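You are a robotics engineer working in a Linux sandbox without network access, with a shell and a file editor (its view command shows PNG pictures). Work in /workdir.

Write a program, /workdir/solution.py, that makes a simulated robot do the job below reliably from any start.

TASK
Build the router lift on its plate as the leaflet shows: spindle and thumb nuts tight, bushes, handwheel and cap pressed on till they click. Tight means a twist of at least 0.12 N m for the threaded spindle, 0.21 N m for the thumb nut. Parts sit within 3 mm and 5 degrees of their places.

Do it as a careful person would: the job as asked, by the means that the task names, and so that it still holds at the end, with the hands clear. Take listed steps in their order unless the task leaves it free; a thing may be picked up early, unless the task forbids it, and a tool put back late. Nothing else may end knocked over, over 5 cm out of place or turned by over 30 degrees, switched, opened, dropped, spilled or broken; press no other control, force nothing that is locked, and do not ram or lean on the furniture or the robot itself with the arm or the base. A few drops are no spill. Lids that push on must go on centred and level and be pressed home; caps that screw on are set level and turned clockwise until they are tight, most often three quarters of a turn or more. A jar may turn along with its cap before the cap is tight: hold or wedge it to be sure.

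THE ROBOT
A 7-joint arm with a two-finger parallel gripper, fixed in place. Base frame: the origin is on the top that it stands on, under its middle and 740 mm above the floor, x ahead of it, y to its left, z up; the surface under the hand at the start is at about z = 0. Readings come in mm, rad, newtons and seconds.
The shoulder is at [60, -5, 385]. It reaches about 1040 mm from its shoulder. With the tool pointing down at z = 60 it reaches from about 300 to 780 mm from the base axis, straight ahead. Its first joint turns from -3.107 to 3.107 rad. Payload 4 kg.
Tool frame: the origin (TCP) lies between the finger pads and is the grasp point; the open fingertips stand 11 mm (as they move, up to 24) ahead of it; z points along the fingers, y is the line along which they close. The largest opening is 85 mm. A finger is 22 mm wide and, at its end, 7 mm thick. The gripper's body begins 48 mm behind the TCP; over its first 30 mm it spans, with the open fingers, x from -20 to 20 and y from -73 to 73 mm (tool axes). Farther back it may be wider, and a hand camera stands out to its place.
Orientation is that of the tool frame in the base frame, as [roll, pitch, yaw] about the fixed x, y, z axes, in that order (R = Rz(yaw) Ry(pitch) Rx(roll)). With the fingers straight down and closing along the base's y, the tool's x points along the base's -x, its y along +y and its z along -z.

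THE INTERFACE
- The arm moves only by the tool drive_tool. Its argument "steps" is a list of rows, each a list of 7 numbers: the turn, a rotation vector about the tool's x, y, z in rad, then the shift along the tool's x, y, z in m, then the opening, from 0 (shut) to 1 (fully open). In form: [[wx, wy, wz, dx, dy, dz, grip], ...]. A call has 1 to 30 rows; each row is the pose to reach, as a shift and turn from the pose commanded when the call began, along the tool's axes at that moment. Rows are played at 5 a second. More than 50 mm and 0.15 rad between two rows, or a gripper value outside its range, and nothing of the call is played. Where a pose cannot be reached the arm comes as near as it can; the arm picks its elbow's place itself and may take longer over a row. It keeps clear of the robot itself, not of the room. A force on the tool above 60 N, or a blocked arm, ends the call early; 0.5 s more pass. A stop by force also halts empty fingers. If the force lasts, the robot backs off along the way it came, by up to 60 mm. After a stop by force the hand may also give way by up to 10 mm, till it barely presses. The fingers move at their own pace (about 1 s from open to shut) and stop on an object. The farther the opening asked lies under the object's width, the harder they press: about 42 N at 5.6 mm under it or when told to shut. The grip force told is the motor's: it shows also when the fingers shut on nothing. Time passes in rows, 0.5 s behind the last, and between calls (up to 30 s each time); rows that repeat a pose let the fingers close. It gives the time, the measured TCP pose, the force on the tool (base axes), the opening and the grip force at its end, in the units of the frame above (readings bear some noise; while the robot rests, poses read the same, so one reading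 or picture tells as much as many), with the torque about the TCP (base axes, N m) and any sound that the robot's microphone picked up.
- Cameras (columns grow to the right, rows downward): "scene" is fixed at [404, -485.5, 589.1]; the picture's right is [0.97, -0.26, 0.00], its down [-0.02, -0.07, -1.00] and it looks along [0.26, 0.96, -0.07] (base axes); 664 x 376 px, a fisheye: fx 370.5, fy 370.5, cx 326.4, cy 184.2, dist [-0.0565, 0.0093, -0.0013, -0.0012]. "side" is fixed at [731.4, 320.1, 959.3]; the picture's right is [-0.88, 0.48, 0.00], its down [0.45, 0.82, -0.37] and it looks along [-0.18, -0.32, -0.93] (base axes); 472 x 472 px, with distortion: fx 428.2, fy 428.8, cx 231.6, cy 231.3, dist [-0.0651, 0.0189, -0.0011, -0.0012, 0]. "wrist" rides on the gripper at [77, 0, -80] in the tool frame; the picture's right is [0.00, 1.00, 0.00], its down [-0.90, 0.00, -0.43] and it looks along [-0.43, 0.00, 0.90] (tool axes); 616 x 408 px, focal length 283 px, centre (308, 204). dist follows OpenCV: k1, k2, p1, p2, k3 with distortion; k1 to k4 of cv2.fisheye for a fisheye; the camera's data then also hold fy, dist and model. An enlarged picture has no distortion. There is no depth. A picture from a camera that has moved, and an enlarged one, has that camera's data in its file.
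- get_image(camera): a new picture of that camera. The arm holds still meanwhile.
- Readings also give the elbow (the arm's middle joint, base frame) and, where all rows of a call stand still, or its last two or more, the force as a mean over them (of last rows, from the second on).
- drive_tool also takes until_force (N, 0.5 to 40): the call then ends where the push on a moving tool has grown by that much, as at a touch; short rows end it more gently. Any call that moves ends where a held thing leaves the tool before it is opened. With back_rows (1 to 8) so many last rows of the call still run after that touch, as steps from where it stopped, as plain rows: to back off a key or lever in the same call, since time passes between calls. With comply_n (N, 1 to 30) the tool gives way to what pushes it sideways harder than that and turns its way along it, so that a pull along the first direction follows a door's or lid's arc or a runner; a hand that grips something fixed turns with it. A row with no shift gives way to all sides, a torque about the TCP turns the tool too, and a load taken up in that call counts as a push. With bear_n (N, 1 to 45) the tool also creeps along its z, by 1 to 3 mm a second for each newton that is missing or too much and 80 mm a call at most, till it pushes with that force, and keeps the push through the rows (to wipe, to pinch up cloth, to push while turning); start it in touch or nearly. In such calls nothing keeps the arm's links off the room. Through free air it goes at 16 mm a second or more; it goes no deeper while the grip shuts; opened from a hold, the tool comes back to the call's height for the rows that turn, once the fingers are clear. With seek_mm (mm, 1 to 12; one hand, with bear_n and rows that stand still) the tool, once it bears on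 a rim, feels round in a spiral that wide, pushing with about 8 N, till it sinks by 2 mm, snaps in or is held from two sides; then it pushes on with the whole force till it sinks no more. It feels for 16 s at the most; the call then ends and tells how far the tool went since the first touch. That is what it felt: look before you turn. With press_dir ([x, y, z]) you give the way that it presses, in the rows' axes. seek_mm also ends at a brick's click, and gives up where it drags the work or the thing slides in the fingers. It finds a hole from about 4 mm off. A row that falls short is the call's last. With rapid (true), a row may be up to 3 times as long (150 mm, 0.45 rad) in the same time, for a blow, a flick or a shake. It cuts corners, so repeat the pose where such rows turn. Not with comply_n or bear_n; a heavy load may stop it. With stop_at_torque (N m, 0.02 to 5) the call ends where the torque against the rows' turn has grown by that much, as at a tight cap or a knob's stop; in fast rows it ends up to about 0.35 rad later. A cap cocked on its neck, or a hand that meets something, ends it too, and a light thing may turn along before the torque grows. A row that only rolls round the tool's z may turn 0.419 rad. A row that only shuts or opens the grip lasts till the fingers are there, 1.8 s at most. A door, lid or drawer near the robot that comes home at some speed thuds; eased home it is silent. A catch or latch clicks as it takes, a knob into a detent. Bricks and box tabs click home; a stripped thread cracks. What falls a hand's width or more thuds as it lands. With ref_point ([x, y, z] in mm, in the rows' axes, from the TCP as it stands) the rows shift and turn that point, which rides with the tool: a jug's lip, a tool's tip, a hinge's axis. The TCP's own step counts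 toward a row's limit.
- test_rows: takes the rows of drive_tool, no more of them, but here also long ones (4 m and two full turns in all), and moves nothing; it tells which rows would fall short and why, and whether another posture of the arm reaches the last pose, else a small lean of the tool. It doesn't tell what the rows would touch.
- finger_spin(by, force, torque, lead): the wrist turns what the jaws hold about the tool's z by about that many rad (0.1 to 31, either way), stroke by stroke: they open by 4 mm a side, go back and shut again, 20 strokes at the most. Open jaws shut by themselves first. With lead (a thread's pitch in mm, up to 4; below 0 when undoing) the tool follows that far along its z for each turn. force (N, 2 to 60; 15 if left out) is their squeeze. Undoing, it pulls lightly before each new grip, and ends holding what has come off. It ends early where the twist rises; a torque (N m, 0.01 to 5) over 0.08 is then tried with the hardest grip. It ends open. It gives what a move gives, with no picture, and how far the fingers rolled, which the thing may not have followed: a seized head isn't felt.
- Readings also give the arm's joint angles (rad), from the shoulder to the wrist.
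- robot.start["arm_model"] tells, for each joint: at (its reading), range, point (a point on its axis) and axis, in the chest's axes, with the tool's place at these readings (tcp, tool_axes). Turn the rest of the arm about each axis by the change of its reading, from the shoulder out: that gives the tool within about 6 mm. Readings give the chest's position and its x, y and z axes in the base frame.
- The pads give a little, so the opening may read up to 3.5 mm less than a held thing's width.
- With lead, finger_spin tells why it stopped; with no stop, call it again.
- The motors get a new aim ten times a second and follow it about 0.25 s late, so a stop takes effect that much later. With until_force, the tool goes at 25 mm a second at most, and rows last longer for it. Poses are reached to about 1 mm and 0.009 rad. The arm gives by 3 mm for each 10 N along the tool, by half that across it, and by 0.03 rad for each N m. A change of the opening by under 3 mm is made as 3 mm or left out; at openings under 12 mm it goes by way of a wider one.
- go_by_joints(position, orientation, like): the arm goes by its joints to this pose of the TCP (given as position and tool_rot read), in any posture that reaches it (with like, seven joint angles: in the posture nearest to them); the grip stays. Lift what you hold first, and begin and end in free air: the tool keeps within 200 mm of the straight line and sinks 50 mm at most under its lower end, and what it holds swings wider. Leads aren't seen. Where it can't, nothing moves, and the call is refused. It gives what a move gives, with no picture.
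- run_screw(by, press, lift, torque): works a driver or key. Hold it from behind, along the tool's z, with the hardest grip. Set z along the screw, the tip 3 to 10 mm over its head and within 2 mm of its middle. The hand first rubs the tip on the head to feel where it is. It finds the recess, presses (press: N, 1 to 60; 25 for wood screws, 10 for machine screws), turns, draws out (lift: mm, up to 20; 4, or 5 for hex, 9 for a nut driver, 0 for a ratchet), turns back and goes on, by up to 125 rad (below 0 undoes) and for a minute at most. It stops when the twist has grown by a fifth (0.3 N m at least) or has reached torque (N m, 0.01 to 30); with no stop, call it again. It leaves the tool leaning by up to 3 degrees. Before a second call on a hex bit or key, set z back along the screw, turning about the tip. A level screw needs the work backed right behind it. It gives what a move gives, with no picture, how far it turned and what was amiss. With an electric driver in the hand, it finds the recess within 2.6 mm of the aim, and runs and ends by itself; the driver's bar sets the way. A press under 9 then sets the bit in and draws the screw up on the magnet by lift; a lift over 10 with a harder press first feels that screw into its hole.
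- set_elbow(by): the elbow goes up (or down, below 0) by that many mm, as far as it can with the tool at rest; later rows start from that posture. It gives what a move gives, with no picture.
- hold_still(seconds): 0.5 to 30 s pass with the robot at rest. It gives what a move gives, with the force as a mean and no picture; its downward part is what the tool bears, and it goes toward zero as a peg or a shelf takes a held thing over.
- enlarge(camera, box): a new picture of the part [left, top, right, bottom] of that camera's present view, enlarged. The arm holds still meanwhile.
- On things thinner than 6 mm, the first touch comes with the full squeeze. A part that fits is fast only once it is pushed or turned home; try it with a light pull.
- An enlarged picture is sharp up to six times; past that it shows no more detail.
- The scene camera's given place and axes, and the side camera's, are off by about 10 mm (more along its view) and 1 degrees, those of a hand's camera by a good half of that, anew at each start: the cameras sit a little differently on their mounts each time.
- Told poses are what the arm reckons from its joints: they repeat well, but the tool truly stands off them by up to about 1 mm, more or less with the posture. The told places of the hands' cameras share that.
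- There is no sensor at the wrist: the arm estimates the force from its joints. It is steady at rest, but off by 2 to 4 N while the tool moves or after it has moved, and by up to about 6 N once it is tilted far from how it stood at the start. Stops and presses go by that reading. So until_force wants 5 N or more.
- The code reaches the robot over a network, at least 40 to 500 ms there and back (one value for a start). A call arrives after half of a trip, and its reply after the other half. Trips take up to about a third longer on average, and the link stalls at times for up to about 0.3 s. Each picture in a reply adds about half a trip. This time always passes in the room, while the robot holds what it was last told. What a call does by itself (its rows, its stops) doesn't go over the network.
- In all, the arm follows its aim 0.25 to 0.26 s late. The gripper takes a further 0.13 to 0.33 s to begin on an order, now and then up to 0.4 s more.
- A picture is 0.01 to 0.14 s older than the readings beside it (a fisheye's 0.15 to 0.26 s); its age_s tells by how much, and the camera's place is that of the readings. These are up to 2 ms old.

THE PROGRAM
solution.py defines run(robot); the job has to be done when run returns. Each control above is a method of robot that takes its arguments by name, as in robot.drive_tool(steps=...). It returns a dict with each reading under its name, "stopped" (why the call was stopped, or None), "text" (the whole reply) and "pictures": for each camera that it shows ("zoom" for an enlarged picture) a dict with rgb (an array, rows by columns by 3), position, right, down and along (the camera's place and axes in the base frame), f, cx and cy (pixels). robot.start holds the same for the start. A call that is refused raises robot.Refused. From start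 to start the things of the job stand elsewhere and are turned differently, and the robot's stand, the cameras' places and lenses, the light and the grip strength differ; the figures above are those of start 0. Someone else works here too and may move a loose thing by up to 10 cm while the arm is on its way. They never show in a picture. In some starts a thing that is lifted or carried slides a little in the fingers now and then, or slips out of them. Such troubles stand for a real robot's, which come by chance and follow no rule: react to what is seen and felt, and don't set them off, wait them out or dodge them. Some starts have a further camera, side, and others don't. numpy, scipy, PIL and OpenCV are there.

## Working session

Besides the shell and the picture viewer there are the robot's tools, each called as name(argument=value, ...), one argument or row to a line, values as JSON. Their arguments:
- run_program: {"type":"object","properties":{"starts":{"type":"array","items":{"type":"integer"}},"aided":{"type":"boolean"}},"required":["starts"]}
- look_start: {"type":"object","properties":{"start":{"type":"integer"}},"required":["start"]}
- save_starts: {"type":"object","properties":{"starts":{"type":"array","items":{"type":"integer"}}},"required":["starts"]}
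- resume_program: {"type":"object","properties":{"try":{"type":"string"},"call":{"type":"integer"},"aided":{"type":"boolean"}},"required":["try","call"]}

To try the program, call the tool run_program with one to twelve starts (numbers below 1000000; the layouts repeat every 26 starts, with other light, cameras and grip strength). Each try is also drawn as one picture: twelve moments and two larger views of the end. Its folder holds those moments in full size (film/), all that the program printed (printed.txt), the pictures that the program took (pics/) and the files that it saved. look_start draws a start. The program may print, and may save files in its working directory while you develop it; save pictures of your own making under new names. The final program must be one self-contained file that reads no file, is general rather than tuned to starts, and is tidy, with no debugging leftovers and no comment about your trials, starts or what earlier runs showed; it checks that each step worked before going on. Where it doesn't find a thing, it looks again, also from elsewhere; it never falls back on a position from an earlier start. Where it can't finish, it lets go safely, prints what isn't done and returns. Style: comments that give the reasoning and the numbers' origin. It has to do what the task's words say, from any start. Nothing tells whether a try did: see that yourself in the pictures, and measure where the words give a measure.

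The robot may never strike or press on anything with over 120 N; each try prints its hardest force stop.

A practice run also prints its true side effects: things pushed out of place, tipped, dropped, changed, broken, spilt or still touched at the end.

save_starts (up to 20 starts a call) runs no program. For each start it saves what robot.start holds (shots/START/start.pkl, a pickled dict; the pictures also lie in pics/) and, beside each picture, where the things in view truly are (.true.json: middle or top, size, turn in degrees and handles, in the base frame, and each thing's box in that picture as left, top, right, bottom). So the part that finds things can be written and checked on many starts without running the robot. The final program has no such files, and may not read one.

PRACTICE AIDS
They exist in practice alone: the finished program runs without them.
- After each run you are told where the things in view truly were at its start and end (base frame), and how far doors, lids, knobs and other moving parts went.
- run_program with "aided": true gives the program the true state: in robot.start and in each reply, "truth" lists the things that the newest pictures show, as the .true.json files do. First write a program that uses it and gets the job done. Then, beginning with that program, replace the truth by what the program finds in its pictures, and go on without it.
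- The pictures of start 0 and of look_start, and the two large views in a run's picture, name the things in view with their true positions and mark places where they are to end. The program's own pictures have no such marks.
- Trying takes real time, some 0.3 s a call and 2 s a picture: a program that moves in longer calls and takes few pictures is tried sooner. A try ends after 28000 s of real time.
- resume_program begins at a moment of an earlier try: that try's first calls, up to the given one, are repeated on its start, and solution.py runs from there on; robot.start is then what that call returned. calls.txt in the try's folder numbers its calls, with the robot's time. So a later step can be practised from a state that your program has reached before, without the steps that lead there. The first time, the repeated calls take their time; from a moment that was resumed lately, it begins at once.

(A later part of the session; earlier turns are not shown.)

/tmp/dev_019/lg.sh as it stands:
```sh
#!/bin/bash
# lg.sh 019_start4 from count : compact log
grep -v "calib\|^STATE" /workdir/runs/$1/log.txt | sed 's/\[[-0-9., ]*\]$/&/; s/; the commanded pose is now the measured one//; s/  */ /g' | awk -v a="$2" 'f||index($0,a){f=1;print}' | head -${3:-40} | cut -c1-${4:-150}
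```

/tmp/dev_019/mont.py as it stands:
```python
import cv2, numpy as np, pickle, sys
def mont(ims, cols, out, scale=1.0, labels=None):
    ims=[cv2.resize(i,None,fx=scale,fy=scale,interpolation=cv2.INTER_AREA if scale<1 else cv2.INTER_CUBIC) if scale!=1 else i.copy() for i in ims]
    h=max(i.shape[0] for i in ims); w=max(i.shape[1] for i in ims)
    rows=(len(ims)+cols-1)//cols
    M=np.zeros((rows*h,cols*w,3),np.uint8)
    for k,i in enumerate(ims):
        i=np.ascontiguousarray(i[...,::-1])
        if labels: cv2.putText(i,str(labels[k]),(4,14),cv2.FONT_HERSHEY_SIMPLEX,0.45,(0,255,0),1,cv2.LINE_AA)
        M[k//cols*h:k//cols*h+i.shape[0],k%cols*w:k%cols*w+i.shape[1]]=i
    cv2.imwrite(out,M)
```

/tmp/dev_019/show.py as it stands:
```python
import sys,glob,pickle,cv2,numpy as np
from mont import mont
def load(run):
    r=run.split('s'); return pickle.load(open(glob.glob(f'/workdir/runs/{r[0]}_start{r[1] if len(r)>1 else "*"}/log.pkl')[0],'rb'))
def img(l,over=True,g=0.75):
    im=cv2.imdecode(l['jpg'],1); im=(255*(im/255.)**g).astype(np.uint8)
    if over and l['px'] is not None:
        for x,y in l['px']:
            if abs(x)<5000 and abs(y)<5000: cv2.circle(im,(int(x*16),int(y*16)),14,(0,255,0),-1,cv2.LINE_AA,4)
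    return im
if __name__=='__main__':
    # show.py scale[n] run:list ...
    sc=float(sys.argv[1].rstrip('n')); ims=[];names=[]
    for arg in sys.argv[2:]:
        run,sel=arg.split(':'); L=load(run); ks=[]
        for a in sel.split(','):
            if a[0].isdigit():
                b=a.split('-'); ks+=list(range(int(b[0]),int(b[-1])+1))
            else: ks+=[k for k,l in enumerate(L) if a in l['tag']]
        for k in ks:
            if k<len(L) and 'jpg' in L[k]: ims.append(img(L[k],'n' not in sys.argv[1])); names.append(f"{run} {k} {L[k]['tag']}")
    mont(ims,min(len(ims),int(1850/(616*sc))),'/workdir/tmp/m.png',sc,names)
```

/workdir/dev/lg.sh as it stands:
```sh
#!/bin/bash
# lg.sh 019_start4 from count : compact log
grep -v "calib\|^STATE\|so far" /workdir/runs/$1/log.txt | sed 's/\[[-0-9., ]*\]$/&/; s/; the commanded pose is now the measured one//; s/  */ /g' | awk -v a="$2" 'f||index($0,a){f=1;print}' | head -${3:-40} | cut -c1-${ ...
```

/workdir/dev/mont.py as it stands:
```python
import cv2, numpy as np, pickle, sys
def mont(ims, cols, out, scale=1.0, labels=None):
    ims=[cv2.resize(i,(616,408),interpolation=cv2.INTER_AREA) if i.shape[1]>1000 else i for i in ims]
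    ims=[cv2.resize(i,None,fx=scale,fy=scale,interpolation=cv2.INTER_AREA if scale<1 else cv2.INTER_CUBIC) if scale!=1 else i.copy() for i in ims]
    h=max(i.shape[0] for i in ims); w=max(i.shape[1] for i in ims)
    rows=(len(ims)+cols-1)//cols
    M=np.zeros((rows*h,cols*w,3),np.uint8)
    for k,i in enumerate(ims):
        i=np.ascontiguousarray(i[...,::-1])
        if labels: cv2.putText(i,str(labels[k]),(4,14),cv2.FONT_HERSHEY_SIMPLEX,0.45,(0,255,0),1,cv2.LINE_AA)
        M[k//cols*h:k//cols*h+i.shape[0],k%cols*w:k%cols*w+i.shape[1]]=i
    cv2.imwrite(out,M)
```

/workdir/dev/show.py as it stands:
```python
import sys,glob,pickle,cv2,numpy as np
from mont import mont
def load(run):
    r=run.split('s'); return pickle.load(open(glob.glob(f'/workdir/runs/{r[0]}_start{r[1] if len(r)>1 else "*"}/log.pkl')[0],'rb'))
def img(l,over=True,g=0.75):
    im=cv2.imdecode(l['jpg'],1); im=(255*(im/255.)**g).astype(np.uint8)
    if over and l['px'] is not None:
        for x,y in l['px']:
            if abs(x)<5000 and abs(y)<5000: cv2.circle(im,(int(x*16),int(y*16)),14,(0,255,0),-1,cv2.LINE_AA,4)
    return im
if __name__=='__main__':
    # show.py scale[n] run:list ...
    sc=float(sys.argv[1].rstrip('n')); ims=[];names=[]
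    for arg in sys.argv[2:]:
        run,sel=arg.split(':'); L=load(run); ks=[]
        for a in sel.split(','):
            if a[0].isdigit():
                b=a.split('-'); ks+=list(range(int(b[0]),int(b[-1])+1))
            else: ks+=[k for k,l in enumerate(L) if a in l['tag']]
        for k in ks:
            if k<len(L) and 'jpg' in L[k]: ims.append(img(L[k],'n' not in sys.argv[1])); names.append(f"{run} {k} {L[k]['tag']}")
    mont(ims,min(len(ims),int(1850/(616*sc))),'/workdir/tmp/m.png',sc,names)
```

run_program(
  starts=[0],
  aided=true,
)

```text
start 0: the program ran to its end; ended at 190 s after 53 calls; force stops 0; side effects: none; picture: runs/023_start0/film.png
truly, at the start (base frame, mm): lift carriage middle [657.0, -241.0, 31.0], turned 135.0 degrees; lift bridge middle [576.0, 53.0, 33.0], turned 135.0 degrees; thrust bearing middle [675.0, -102.0, 26.0], turned 135.0 degrees; brass collar middle [718.0, -60.0, 29.0], turned 135.0 degrees; scale ring middle [456.0, 202.0, 24.0], turned 135.0 degrees; guide rod middle [304.0, 57.0, 79.0], turned 135.0 degrees; rubber buffer middle [725.0, -152.0, 24.0], turned 135.0 degrees; pillar tube middle [354.0, 106.0, 74.0], turned 135.0 degrees; pillar washer middle [399.0, 152.0, 33.0], turned 135.0 degrees; guide rod middle [262.0, 99.0, 79.0], turned 135.0 degrees; rubber buffer middle [774.0, -201.0, 24.0], turned 135.0 degrees; pillar tube middle [311.0, 149.0, 74.0], turned 135.0 degrees; pillar washer middle [357.0, 195.0, 33.0], turned 135.0 degrees; threaded spindle middle [219.0, 142.0, 92.0], turned 135.0 degrees; handwheel middle [403.0, 255.0, 37.0], turned 135.0 degrees; hub cap middle [350.0, 308.0, 28.0], turned 135.0 degrees
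truly, at the end (base frame, mm): lift carriage middle [657.0, -241.0, 31.0], turned 135.0 degrees; lift bridge middle [576.0, 53.0, 33.0], turned 135.0 degrees; thrust bearing middle [675.0, -102.0, 26.0], turned 135.0 degrees; brass collar middle [718.0, -60.0, 29.0], turned 135.0 degrees; scale ring middle [456.0, 202.0, 24.0], turned 135.0 degrees; guide rod middle [304.0, 57.0, 79.0], turned 135.0 degrees; rubber buffer middle [725.0, -152.0, 24.0], turned 135.0 degrees; pillar tube middle [354.0, 106.0, 74.0], turned 135.0 degrees; pillar washer middle [399.0, 152.0, 33.0], turned 135.0 degrees; guide rod middle [262.0, 99.0, 79.0], turned 135.0 degrees; rubber buffer middle [774.0, -201.0, 24.0], turned 135.0 degrees; pillar tube middle [311.0, 149.0, 74.0], turned 135.0 degrees; pillar washer middle [357.0, 195.0, 33.0], turned 135.0 degrees; threaded spindle middle [219.0, 142.0, 92.0], turned 135.0 degrees; handwheel middle [403.0, 255.0, 37.0], turned 135.0 degrees; hub cap middle [350.0, 308.0, 28.0], turned 135.0 degrees
size': [26.0, 26.0, 16.0], 'yaw': 135.0, 'tilt': 0, 'foot_top_z': [20.0, 36.0]}]} [-0.491  1.013  0.     1.368 -0.205  1.693  2.968]
{'stopped': None, 'text': 'every row is in reach', 'every row is in reach': '', 'truth': [{'name': 'lift carriage', 'centre': [657.0, -241.0, 31.0], 'size': [166.0, 121.0, 22.0], 'yaw': 135.0, 'tilt': 0, 'foot_top_z': [20.0, 42.0]}, {'name': 'lift bridge', 'centre': [576.0, 53.0, 33.0], 'size': [240.0, 32.0, 10.0], 'yaw': 135.0, 'tilt': 0, 'foot_top_z': [28.0, 38.0]}, {'name': 'thrust bearing', 'centre': [675.0, -102.0, 26.0], 'size': [26.0, 26.0, 12.0], 'yaw': 135.0, 'tilt': 0, 'foot_top_z': [20.0, 32.0]}, {'name': 'brass collar', 'centre': [718.0, -60.0, 29.0], 'size': [24.0, 24.0, 18.0], 'yaw': 135.0, 'tilt':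 0, 'foot_top_z': [20.0, 38.0]}, {'name': 'scale ring', 'centre': [456.0, 202.0, 24.0], 'size': [40.0, 40.0, 9.0], 'yaw': 135.0, 'tilt': 0, 'foot_top_z': [20.0, 29.0]}, {'name': 'guide rod', 'centre': [304.0, 57.0, 79.0], 'size': [12.0, 12.0, 118.0], 'yaw': 135.0, 'tilt': 0, 'foot_top_z': [20.0, 138.0]}, {'name': 'rubber buffer', 'centre': [725.0, -152.0, 24.0], 'size': [40.0, 40.0, 8.0], 'yaw': 135.0, 'tilt': 0, 'foot_top_z': [20.0, 28.0]}, {'name': 'pillar tube', 'centre': [354.0, 106.0, 74.0], 'size': [18.0, 18.0, 108.0], 'yaw': 135.0, 'tilt': 0, 'foot_top_z': [20.0, 128.0]}, {'name': 'pillar washer', 'centre': [399.0, 152.0, 33.0], 'size': [22.0, 22.0, 3.0], 'yaw': 135.0, 'tilt': 0, 'foot_top_z': [32.0, 35.0]}, {'name': 'guide rod', 'centre': [262.0, 99.0, 79.0], 'size': [12.0, 12.0, 118.0], 'yaw': 135.0, 'tilt': 0, 'foot_top_z': [20.0, 138.0]}, {'name': 'rubber buffer', 'centre': [774.0, -201.0, 24.0], 'size': [40.0, 40.0, 8.0], 'yaw': 135.0, 'tilt': 0, 'foot_top_z': [20.0, 28.0]}, {'name': 'pillar tube', 'centre': [311.0, 149.0, 74.0], 'size': [18.0, 18.0, 108.0], 'yaw': 135.0, 'tilt': 0, 'foot_top_z': [20.0, 128.0]}, {'name': 'pillar washer', 'centre': [357.0, 195.0, 33.0], 'size': [22.0, 22.0, 3.0], 'yaw': 135.0, 'tilt': 0, 'foot_top_z': [32.0, 35.0]}, {'name': 'threaded spindle', 'centre': [219.0, 142.0, 92.0], 'size': [12.0, 12.0, 145.0], 'yaw': 135.0, 'tilt': 0, 'foot_top_z': [20.0, 165.0]}, {'name': 'handwheel', 'centre': [403.0, 255.0, 37.0], 'size': [56.0, 56.0, 35.0], 'yaw': 135.0, 'tilt': 0, 'foot_top_z': [20.0, 55.0]}, {'name': 'hub cap', 'centre': [350.0, 308.0, 28.0], 'size': [26.0, 26.0, 16.0], 'yaw': 135.0, 'tilt': 0, 'foot_top_z': [20.0, 36.0]}]} [-0.071  1.073  0.     1.705 -0.058  1.263  3.115]
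```

```bash
cd /workdir/dev; cut -c1-230 ../runs/023_start0/printed.txt | sed 's/  */ /g'
```

```text
up t 2.3 j [-0.03 0.52 0.67 1.17 -0.31 1.55 -2.5 ] plain [-0.4 0.48 0. 1.15 -0. 1.51 -2.75] elbow [272. -13. 748.] off 69 None
elbow 200 t 3.7 j [-0.14 0.49 0.46 1.16 -0.21 1.53 -2.58] plain [-0.4 0.48 0. 1.15 -0. 1.51 -2.75] elbow [259. -34. 754.] off 45 None
elbow 200 t 4.8 j [-0.14 0.49 0.46 1.16 -0.21 1.53 -2.58] plain [-0.4 0.48 0. 1.15 -0. 1.51 -2.75] elbow [259. -34. 754.] off 45 None
elbow 20 t 5.9 j [-0.14 0.49 0.46 1.16 -0.21 1.53 -2.58] plain [-0.4 0.48 0. 1.15 -0. 1.51 -2.75] elbow [259. -34. 754.] off 45 None
elbow 5 t 6.9 j [-0.14 0.49 0.46 1.16 -0.21 1.53 -2.58] plain [-0.4 0.48 0. 1.15 -0. 1.51 -2.75] elbow [259. -34. 754.] off 45 None
P t 15.3 j [-0.03 0.28 -0.04 1.54 0.02 1.32 -0.01] plain [ 0. 0.28 0. 1.54 0. 1.32 -0.01] elbow [177. -9. 789.] off -9 None
joints 2.3 0 t 22.9 j [-0.03 0.28 -0.03 1.55 0. 1.31 2.3 ] plain [-0. 0.28 0. 1.55 -0. 1.31 2.3 ] elbow [176. -9. 789.] off -9 None
 down t 24.9 j [-0.01 0.48 -0.01 1.86 0. 0.8 2.3 ] plain [-0. 0.48 0. 1.86 -0. 0.8 2.3 ] elbow [254. -7. 758.] off -7 None
 up t 26.9 j [-0.02 0.28 -0.04 1.54 0.02 1.32 2.29] plain [0.01 0.28 0. 1.54 0.01 1.32 2.29] elbow [176. -8. 789.] off -9 None
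 rows 2.3 0 t 39.5 j [-0.29 0.3 -0.39 1.54 0.12 1.32 2.18] plain [0. 0.28 0. 1.55 0. 1.31 2.3 ] elbow [177. -40. 787.] off -40 None
 elbow t 40.6 j [-0.28 0.3 -0.39 1.54 0.12 1.32 2.18] plain [0. 0.28 0. 1.55 0. 1.31 2.3 ] elbow [177. -40. 787.] off -40 None
 elbow t 41.7 j [-0.28 0.3 -0.39 1.54 0.12 1.32 2.18] plain [0. 0.28 0. 1.55 0. 1.31 2.3 ] elbow [177. -40. 787.] off -40 None
joints -2.3 0 t 56.5 j [ 0.03 0.28 0.04 1.55 -0.01 1.32 -2.28] plain [ 0. 0.28 0. 1.55 0. 1.32 -2.3 ] elbow [176. -2. 789.] off -2 None
 down t 58.5 j [ 0.01 0.48 0.02 1.86 -0.01 0.8 -2.28] plain [ 0. 0.48 0. 1.86 0. 0.8 -2.3 ] elbow [254. -3. 758.] off -3 None
 up t 60.4 j [ 0.04 0.28 0.05 1.55 -0.01 1.31 -2.28] plain [ 0. 0.28 0. 1.55 -0. 1.31 -2.3 ] elbow [176. -1. 789.] off -1 None
 rows -2.3 0 t 73.0 j [ 0.26 0.29 0.35 1.55 -0.1 1.32 -2.19] plain [ 0. 0.28 0. 1.54 0. 1.32 -2.29] elbow [178. 25. 788.] off 25 None
 elbow t 74.0 j [ 0.26 0.29 0.35 1.55 -0.1 1.32 -2.19] plain [-0. 0.28 0. 1.54 0. 1.32 -2.29] elbow [178. 25. 788.] off 25 None
 elbow t 75.1 j [ 0.26 0.29 0.35 1.55 -0.1 1.32 -2.19] plain [-0. 0.28 0. 1.54 0. 1.32 -2.29] elbow [178. 25. 788.] off 25 None
joints 2.3 0.6 t 90.6 j [-0.27 0.63 -0.05 1.17 -0.32 1.84 2.51] plain [-0.24 0.63 0. 1.17 -0.34 1.84 2.53] elbow [296. -71. 726.] off -13 None
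 down t 92.6 j [-0.27 0.81 -0.05 1.42 -0.3 1.43 2.65] plain [-0.24 0.81 0. 1.42 -0.33 1.44 2.67] elbow [352. -86. 676.] off -15 None
 up t 94.7 j [-0.25 0.62 -0.03 1.18 -0.33 1.83 2.52] plain [-0.24 0.62 0. 1.18 -0.34 1.84 2.53] elbow [296. -67. 727.] off -10 None
 rows 2.3 0.6 t 107.9 j [-0.43 0.65 -0.36 1.17 -0.19 1.8 2.38] plain [-0.24 0.62 0. 1.18 -0.34 1.84 2.54] elbow [ 288. -111. 720.] off -53 None
 elbow t 109.4 j [-0.34 0.63 -0.18 1.18 -0.27 1.82 2.46] plain [-0.24 0.62 0. 1.18 -0.34 1.84 2.53] elbow [292. -86. 725.] off -28 None
 elbow t 110.4 j [-0.34 0.63 -0.18 1.18 -0.27 1.82 2.46] plain [-0.24 0.62 0. 1.18 -0.34 1.84 2.53] elbow [292. -87. 725.] off -29 None
joints -2.3 0.6 t 126.6 j [ 0.26 0.62 0.05 1.18 0.32 1.83 -2.5 ] plain [ 0.24 0.63 0. 1.17 0.34 1.84 -2.53] elbow [299. 59. 726.] off 1 None
 down t 128.6 j [ 0.26 0.8 0.04 1.42 0.31 1.43 -2.66] plain [ 0.24 0.8 0. 1.42 0.33 1.44 -2.68] elbow [354. 72. 677.] off 0 None
 up t 130.6 j [ 0.26 0.62 0.04 1.17 0.32 1.84 -2.52] plain [ 0.23 0.63 0. 1.17 0.34 1.84 -2.53] elbow [299. 57. 726.] off 0 None
 rows -2.3 0.6 t 143.8 j [ 0.44 0.63 0.38 1.19 0.18 1.8 -2.37] plain [ 0.24 0.62 0. 1.18 0.34 1.84 -2.53] elbow [290. 100. 723.] off 43 None
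 elbow t 144.9 j [ 0.44 0.63 0.38 1.19 0.19 1.8 -2.37] plain [ 0.24 0.62 0. 1.17 0.34 1.84 -2.53] elbow [290. 100. 723.] off 43 None
 elbow t 145.9 j [ 0.44 0.63 0.38 1.19 0.19 1.8 -2.37] plain [ 0.24 0.62 0. 1.17 0.34 1.84 -2.53] elbow [290. 100. 723.] off 43 None
joints 1.5 -0.6 t 157.6 j [ 0.37 0.42 -0.02 1.52 0.54 1.5 1. ] plain [0.38 0.42 0. 1.52 0.53 1.5 1. ] elbow [223. 57. 769.] off -8 None
 down t 159.5 j [0.38 0.66 0. 1.75 0.61 1.11 0.74] plain [0.38 0.66 0. 1.75 0.6 1.11 0.74] elbow [300. 90. 718.] off -6 None
 up t 161.5 j [ 0.36 0.42 -0.03 1.52 0.54 1.51 0.99] plain [0.38 0.42 0. 1.51 0.53 1.5 1. ] elbow [223. 55. 769.] off -10 None
 rows 1.5 -0.6 t 169.2 j [ 0.23 0.44 -0.22 1.5 0.6 1.56 0.93] plain [0.38 0.43 0. 1.5 0.53 1.51 1. ] elbow [235. 35. 766.] off -32 None
 elbow t 170.3 j [ 0.23 0.44 -0.22 1.5 0.6 1.56 0.93] plain [0.38 0.43 0. 1.5 0.53 1.51 1. ] elbow [235. 35. 766.] off -32 None
 elbow t 171.4 j [ 0.23 0.44 -0.22 1.5 0.6 1.56 0.93] plain [0.38 0.43 0. 1.5 0.53 1.51 1. ] elbow [235. 35. 766.] off -32 None
joints 3.1 0.9 go_by_joints was refused: it found no way there; nothing moved t 175.0 j [0. 0.28 0. 1.55 0. 1.31 0. ] plain [ 0. 0.28 0. 1.55 0. 1.31 -0. ] elbow [176. -5. 789.] off -5 None
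rows 3.1 0.9 the arm stopped: out of reach t 182.1 j [-0.43 0.86 -0.65 0.94 0.02 2.05 2.3 ] plain [-0.18 0.78 0. 0.96 -0.28 2.08 2.6 ] elbow [ 346. -139. 661.] off -86 None
{'stopped': None, 'text': 'every row is in reach', 'every row is in reach': '', 'truth': [{'name': 'lift carriage', 'centre': [657.0, -241.0, 31.0], 'size': [166.0, 121.0, 22.0], 'yaw': 135.0, 'tilt': 0, 'foot_top_z': [20.0, 42.0]
{'stopped': None, 'text': 'every row is in reach', 'every row is in reach': '', 'truth': [{'name': 'lift carriage', 'centre': [657.0, -241.0, 31.0], 'size': [166.0, 121.0, 22.0], 'yaw': 135.0, 'tilt': 0, 'foot_top_z': [20.0, 42.0]
```

```bash
cd /workdir/dev; python3 show.py 0.74 021s36:34,36,38,41,45 021s32:108,112 021s34:111,105 021s27:"above"; ./lg.sh 021_start27 "STEP 13" 40 150 | grep -v "^STEP 1[4-9]" | head -42
```

```text
STEP 13 pillar washer call 410 t 892.5 real 1040 carry
[134] c419 sight pillar washer 0.73 [0.46 0.021 0.032]
[135] c421 sight pillar washer 0.923 [-0.299 0.1 0.05 ]
[136] c424 gripped 20.4 40.5 -0.0 5.5 -1.861
TROUBLE forced carry drop at [-91. 14. 206.]
[137] c432 sight pillar washer 0.439 [ 0.447 -0.91 -0.005]
[138] c437 search 5 [79.047 78.027 73.802]
[139] c441 above [1.496 1.535 1.544 1.522 1.54 1.515 1.546 0.862 1.555]
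[140] c441 beside 1.555 [-68.07 3.776 130.322] 0.039
[141] c444 sight pillar washer 0.917 [-0.083 -0.022 -0.111]
[142] c447 gripped 0.0 30.9 -0.0 2.3 -1.622
 <448 drive_tool> stopped in row 3: the held thing left the tool [-0.387, 0.805, -0.546, 1.52, 0.48, 0.949, 0.433]
TROUBLE the arm stopped: stopped in row 3: the held thing left the tool
[143] c456 search 2 [77.425 76.791 76.008]
[144] c462 above [1.603 1.59 1.634 1.61 1.64 1.622 1.609 1.155 1.596]
[145] c462 beside 1.64 [-73.626 3.544 129.766] 0.025
[146] c465 sight pillar washer 0.936 [ 0.043 -0.108 -0.157]
 <468 drive_tool> stopped in row 1: the held thing left the tool [-0.225, 0.777, -0.267, 1.532, 0.244, 0.862, -0.593]
TROUBLE the arm stopped: stopped in row 1: the held thing left the tool
[147] c472 sight pillar washer 0.399 [ 0.265 -0.833 -0.016]
[148] c474 sight pillar washer 0.194 [5.451 3.173 0.007]
[149] c479 search 2 [72.829 68.905 68.016]
[150] c485 above [1.752 1.74 1.739 1.759 1.74 1.74 0.823 1.194 1.733]
[151] c485 beside 1.759 [-71.381 -8.792 130.465] 0.027
[152] c490 sight pillar washer 0.89 [0.052 0.063 0.034]
[153] c493 gripped 20.4 40.5 -0.0 2.3 -1.608
[154] c496 held pillar washer [0.997 0.884 0.701] [ 1.143 -0.047 -0.831] [ 0.002 -0.003 0. ] 20.4
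[155] c497 sight stud 0.617 [0.466 0.22 0.029]
[156] c499 entry False 133.158 [ 0.195 -0.437] [-0.7 -0.4 0.5]
[157] c500 down False 130.258 [-0.8 0.4 0.6]
[158] c504 seated pillar washer 0.782 [0.298 0.108 1.675]
[159] c511 sight pillar washer 0.709 [0.418 0.016 0.029]
[160] c513 sight pillar washer 0.897 [-0.495 0.063 0.057]
[161] c516 gripped 21.6 41.2 -0.0 5.5 -1.733
[162] c519 held pillar washer [0.939 0.845 0.845] [ 0.458 -0.193 -1.757] [ 0.001 -0.01 0. ] 21.6
[163] c520 sight stud 0.737 [-0.13 0.524 0.02 ]
[164] c522 entry False 133.234 [0.588 0.449] [-3. 2. 0.8]
[165] c523 down False 133.231 [-4. 1.7 4.7]
[166] c528 seated pillar washer 0.769 [-0.547 -0.21 0.699]
```

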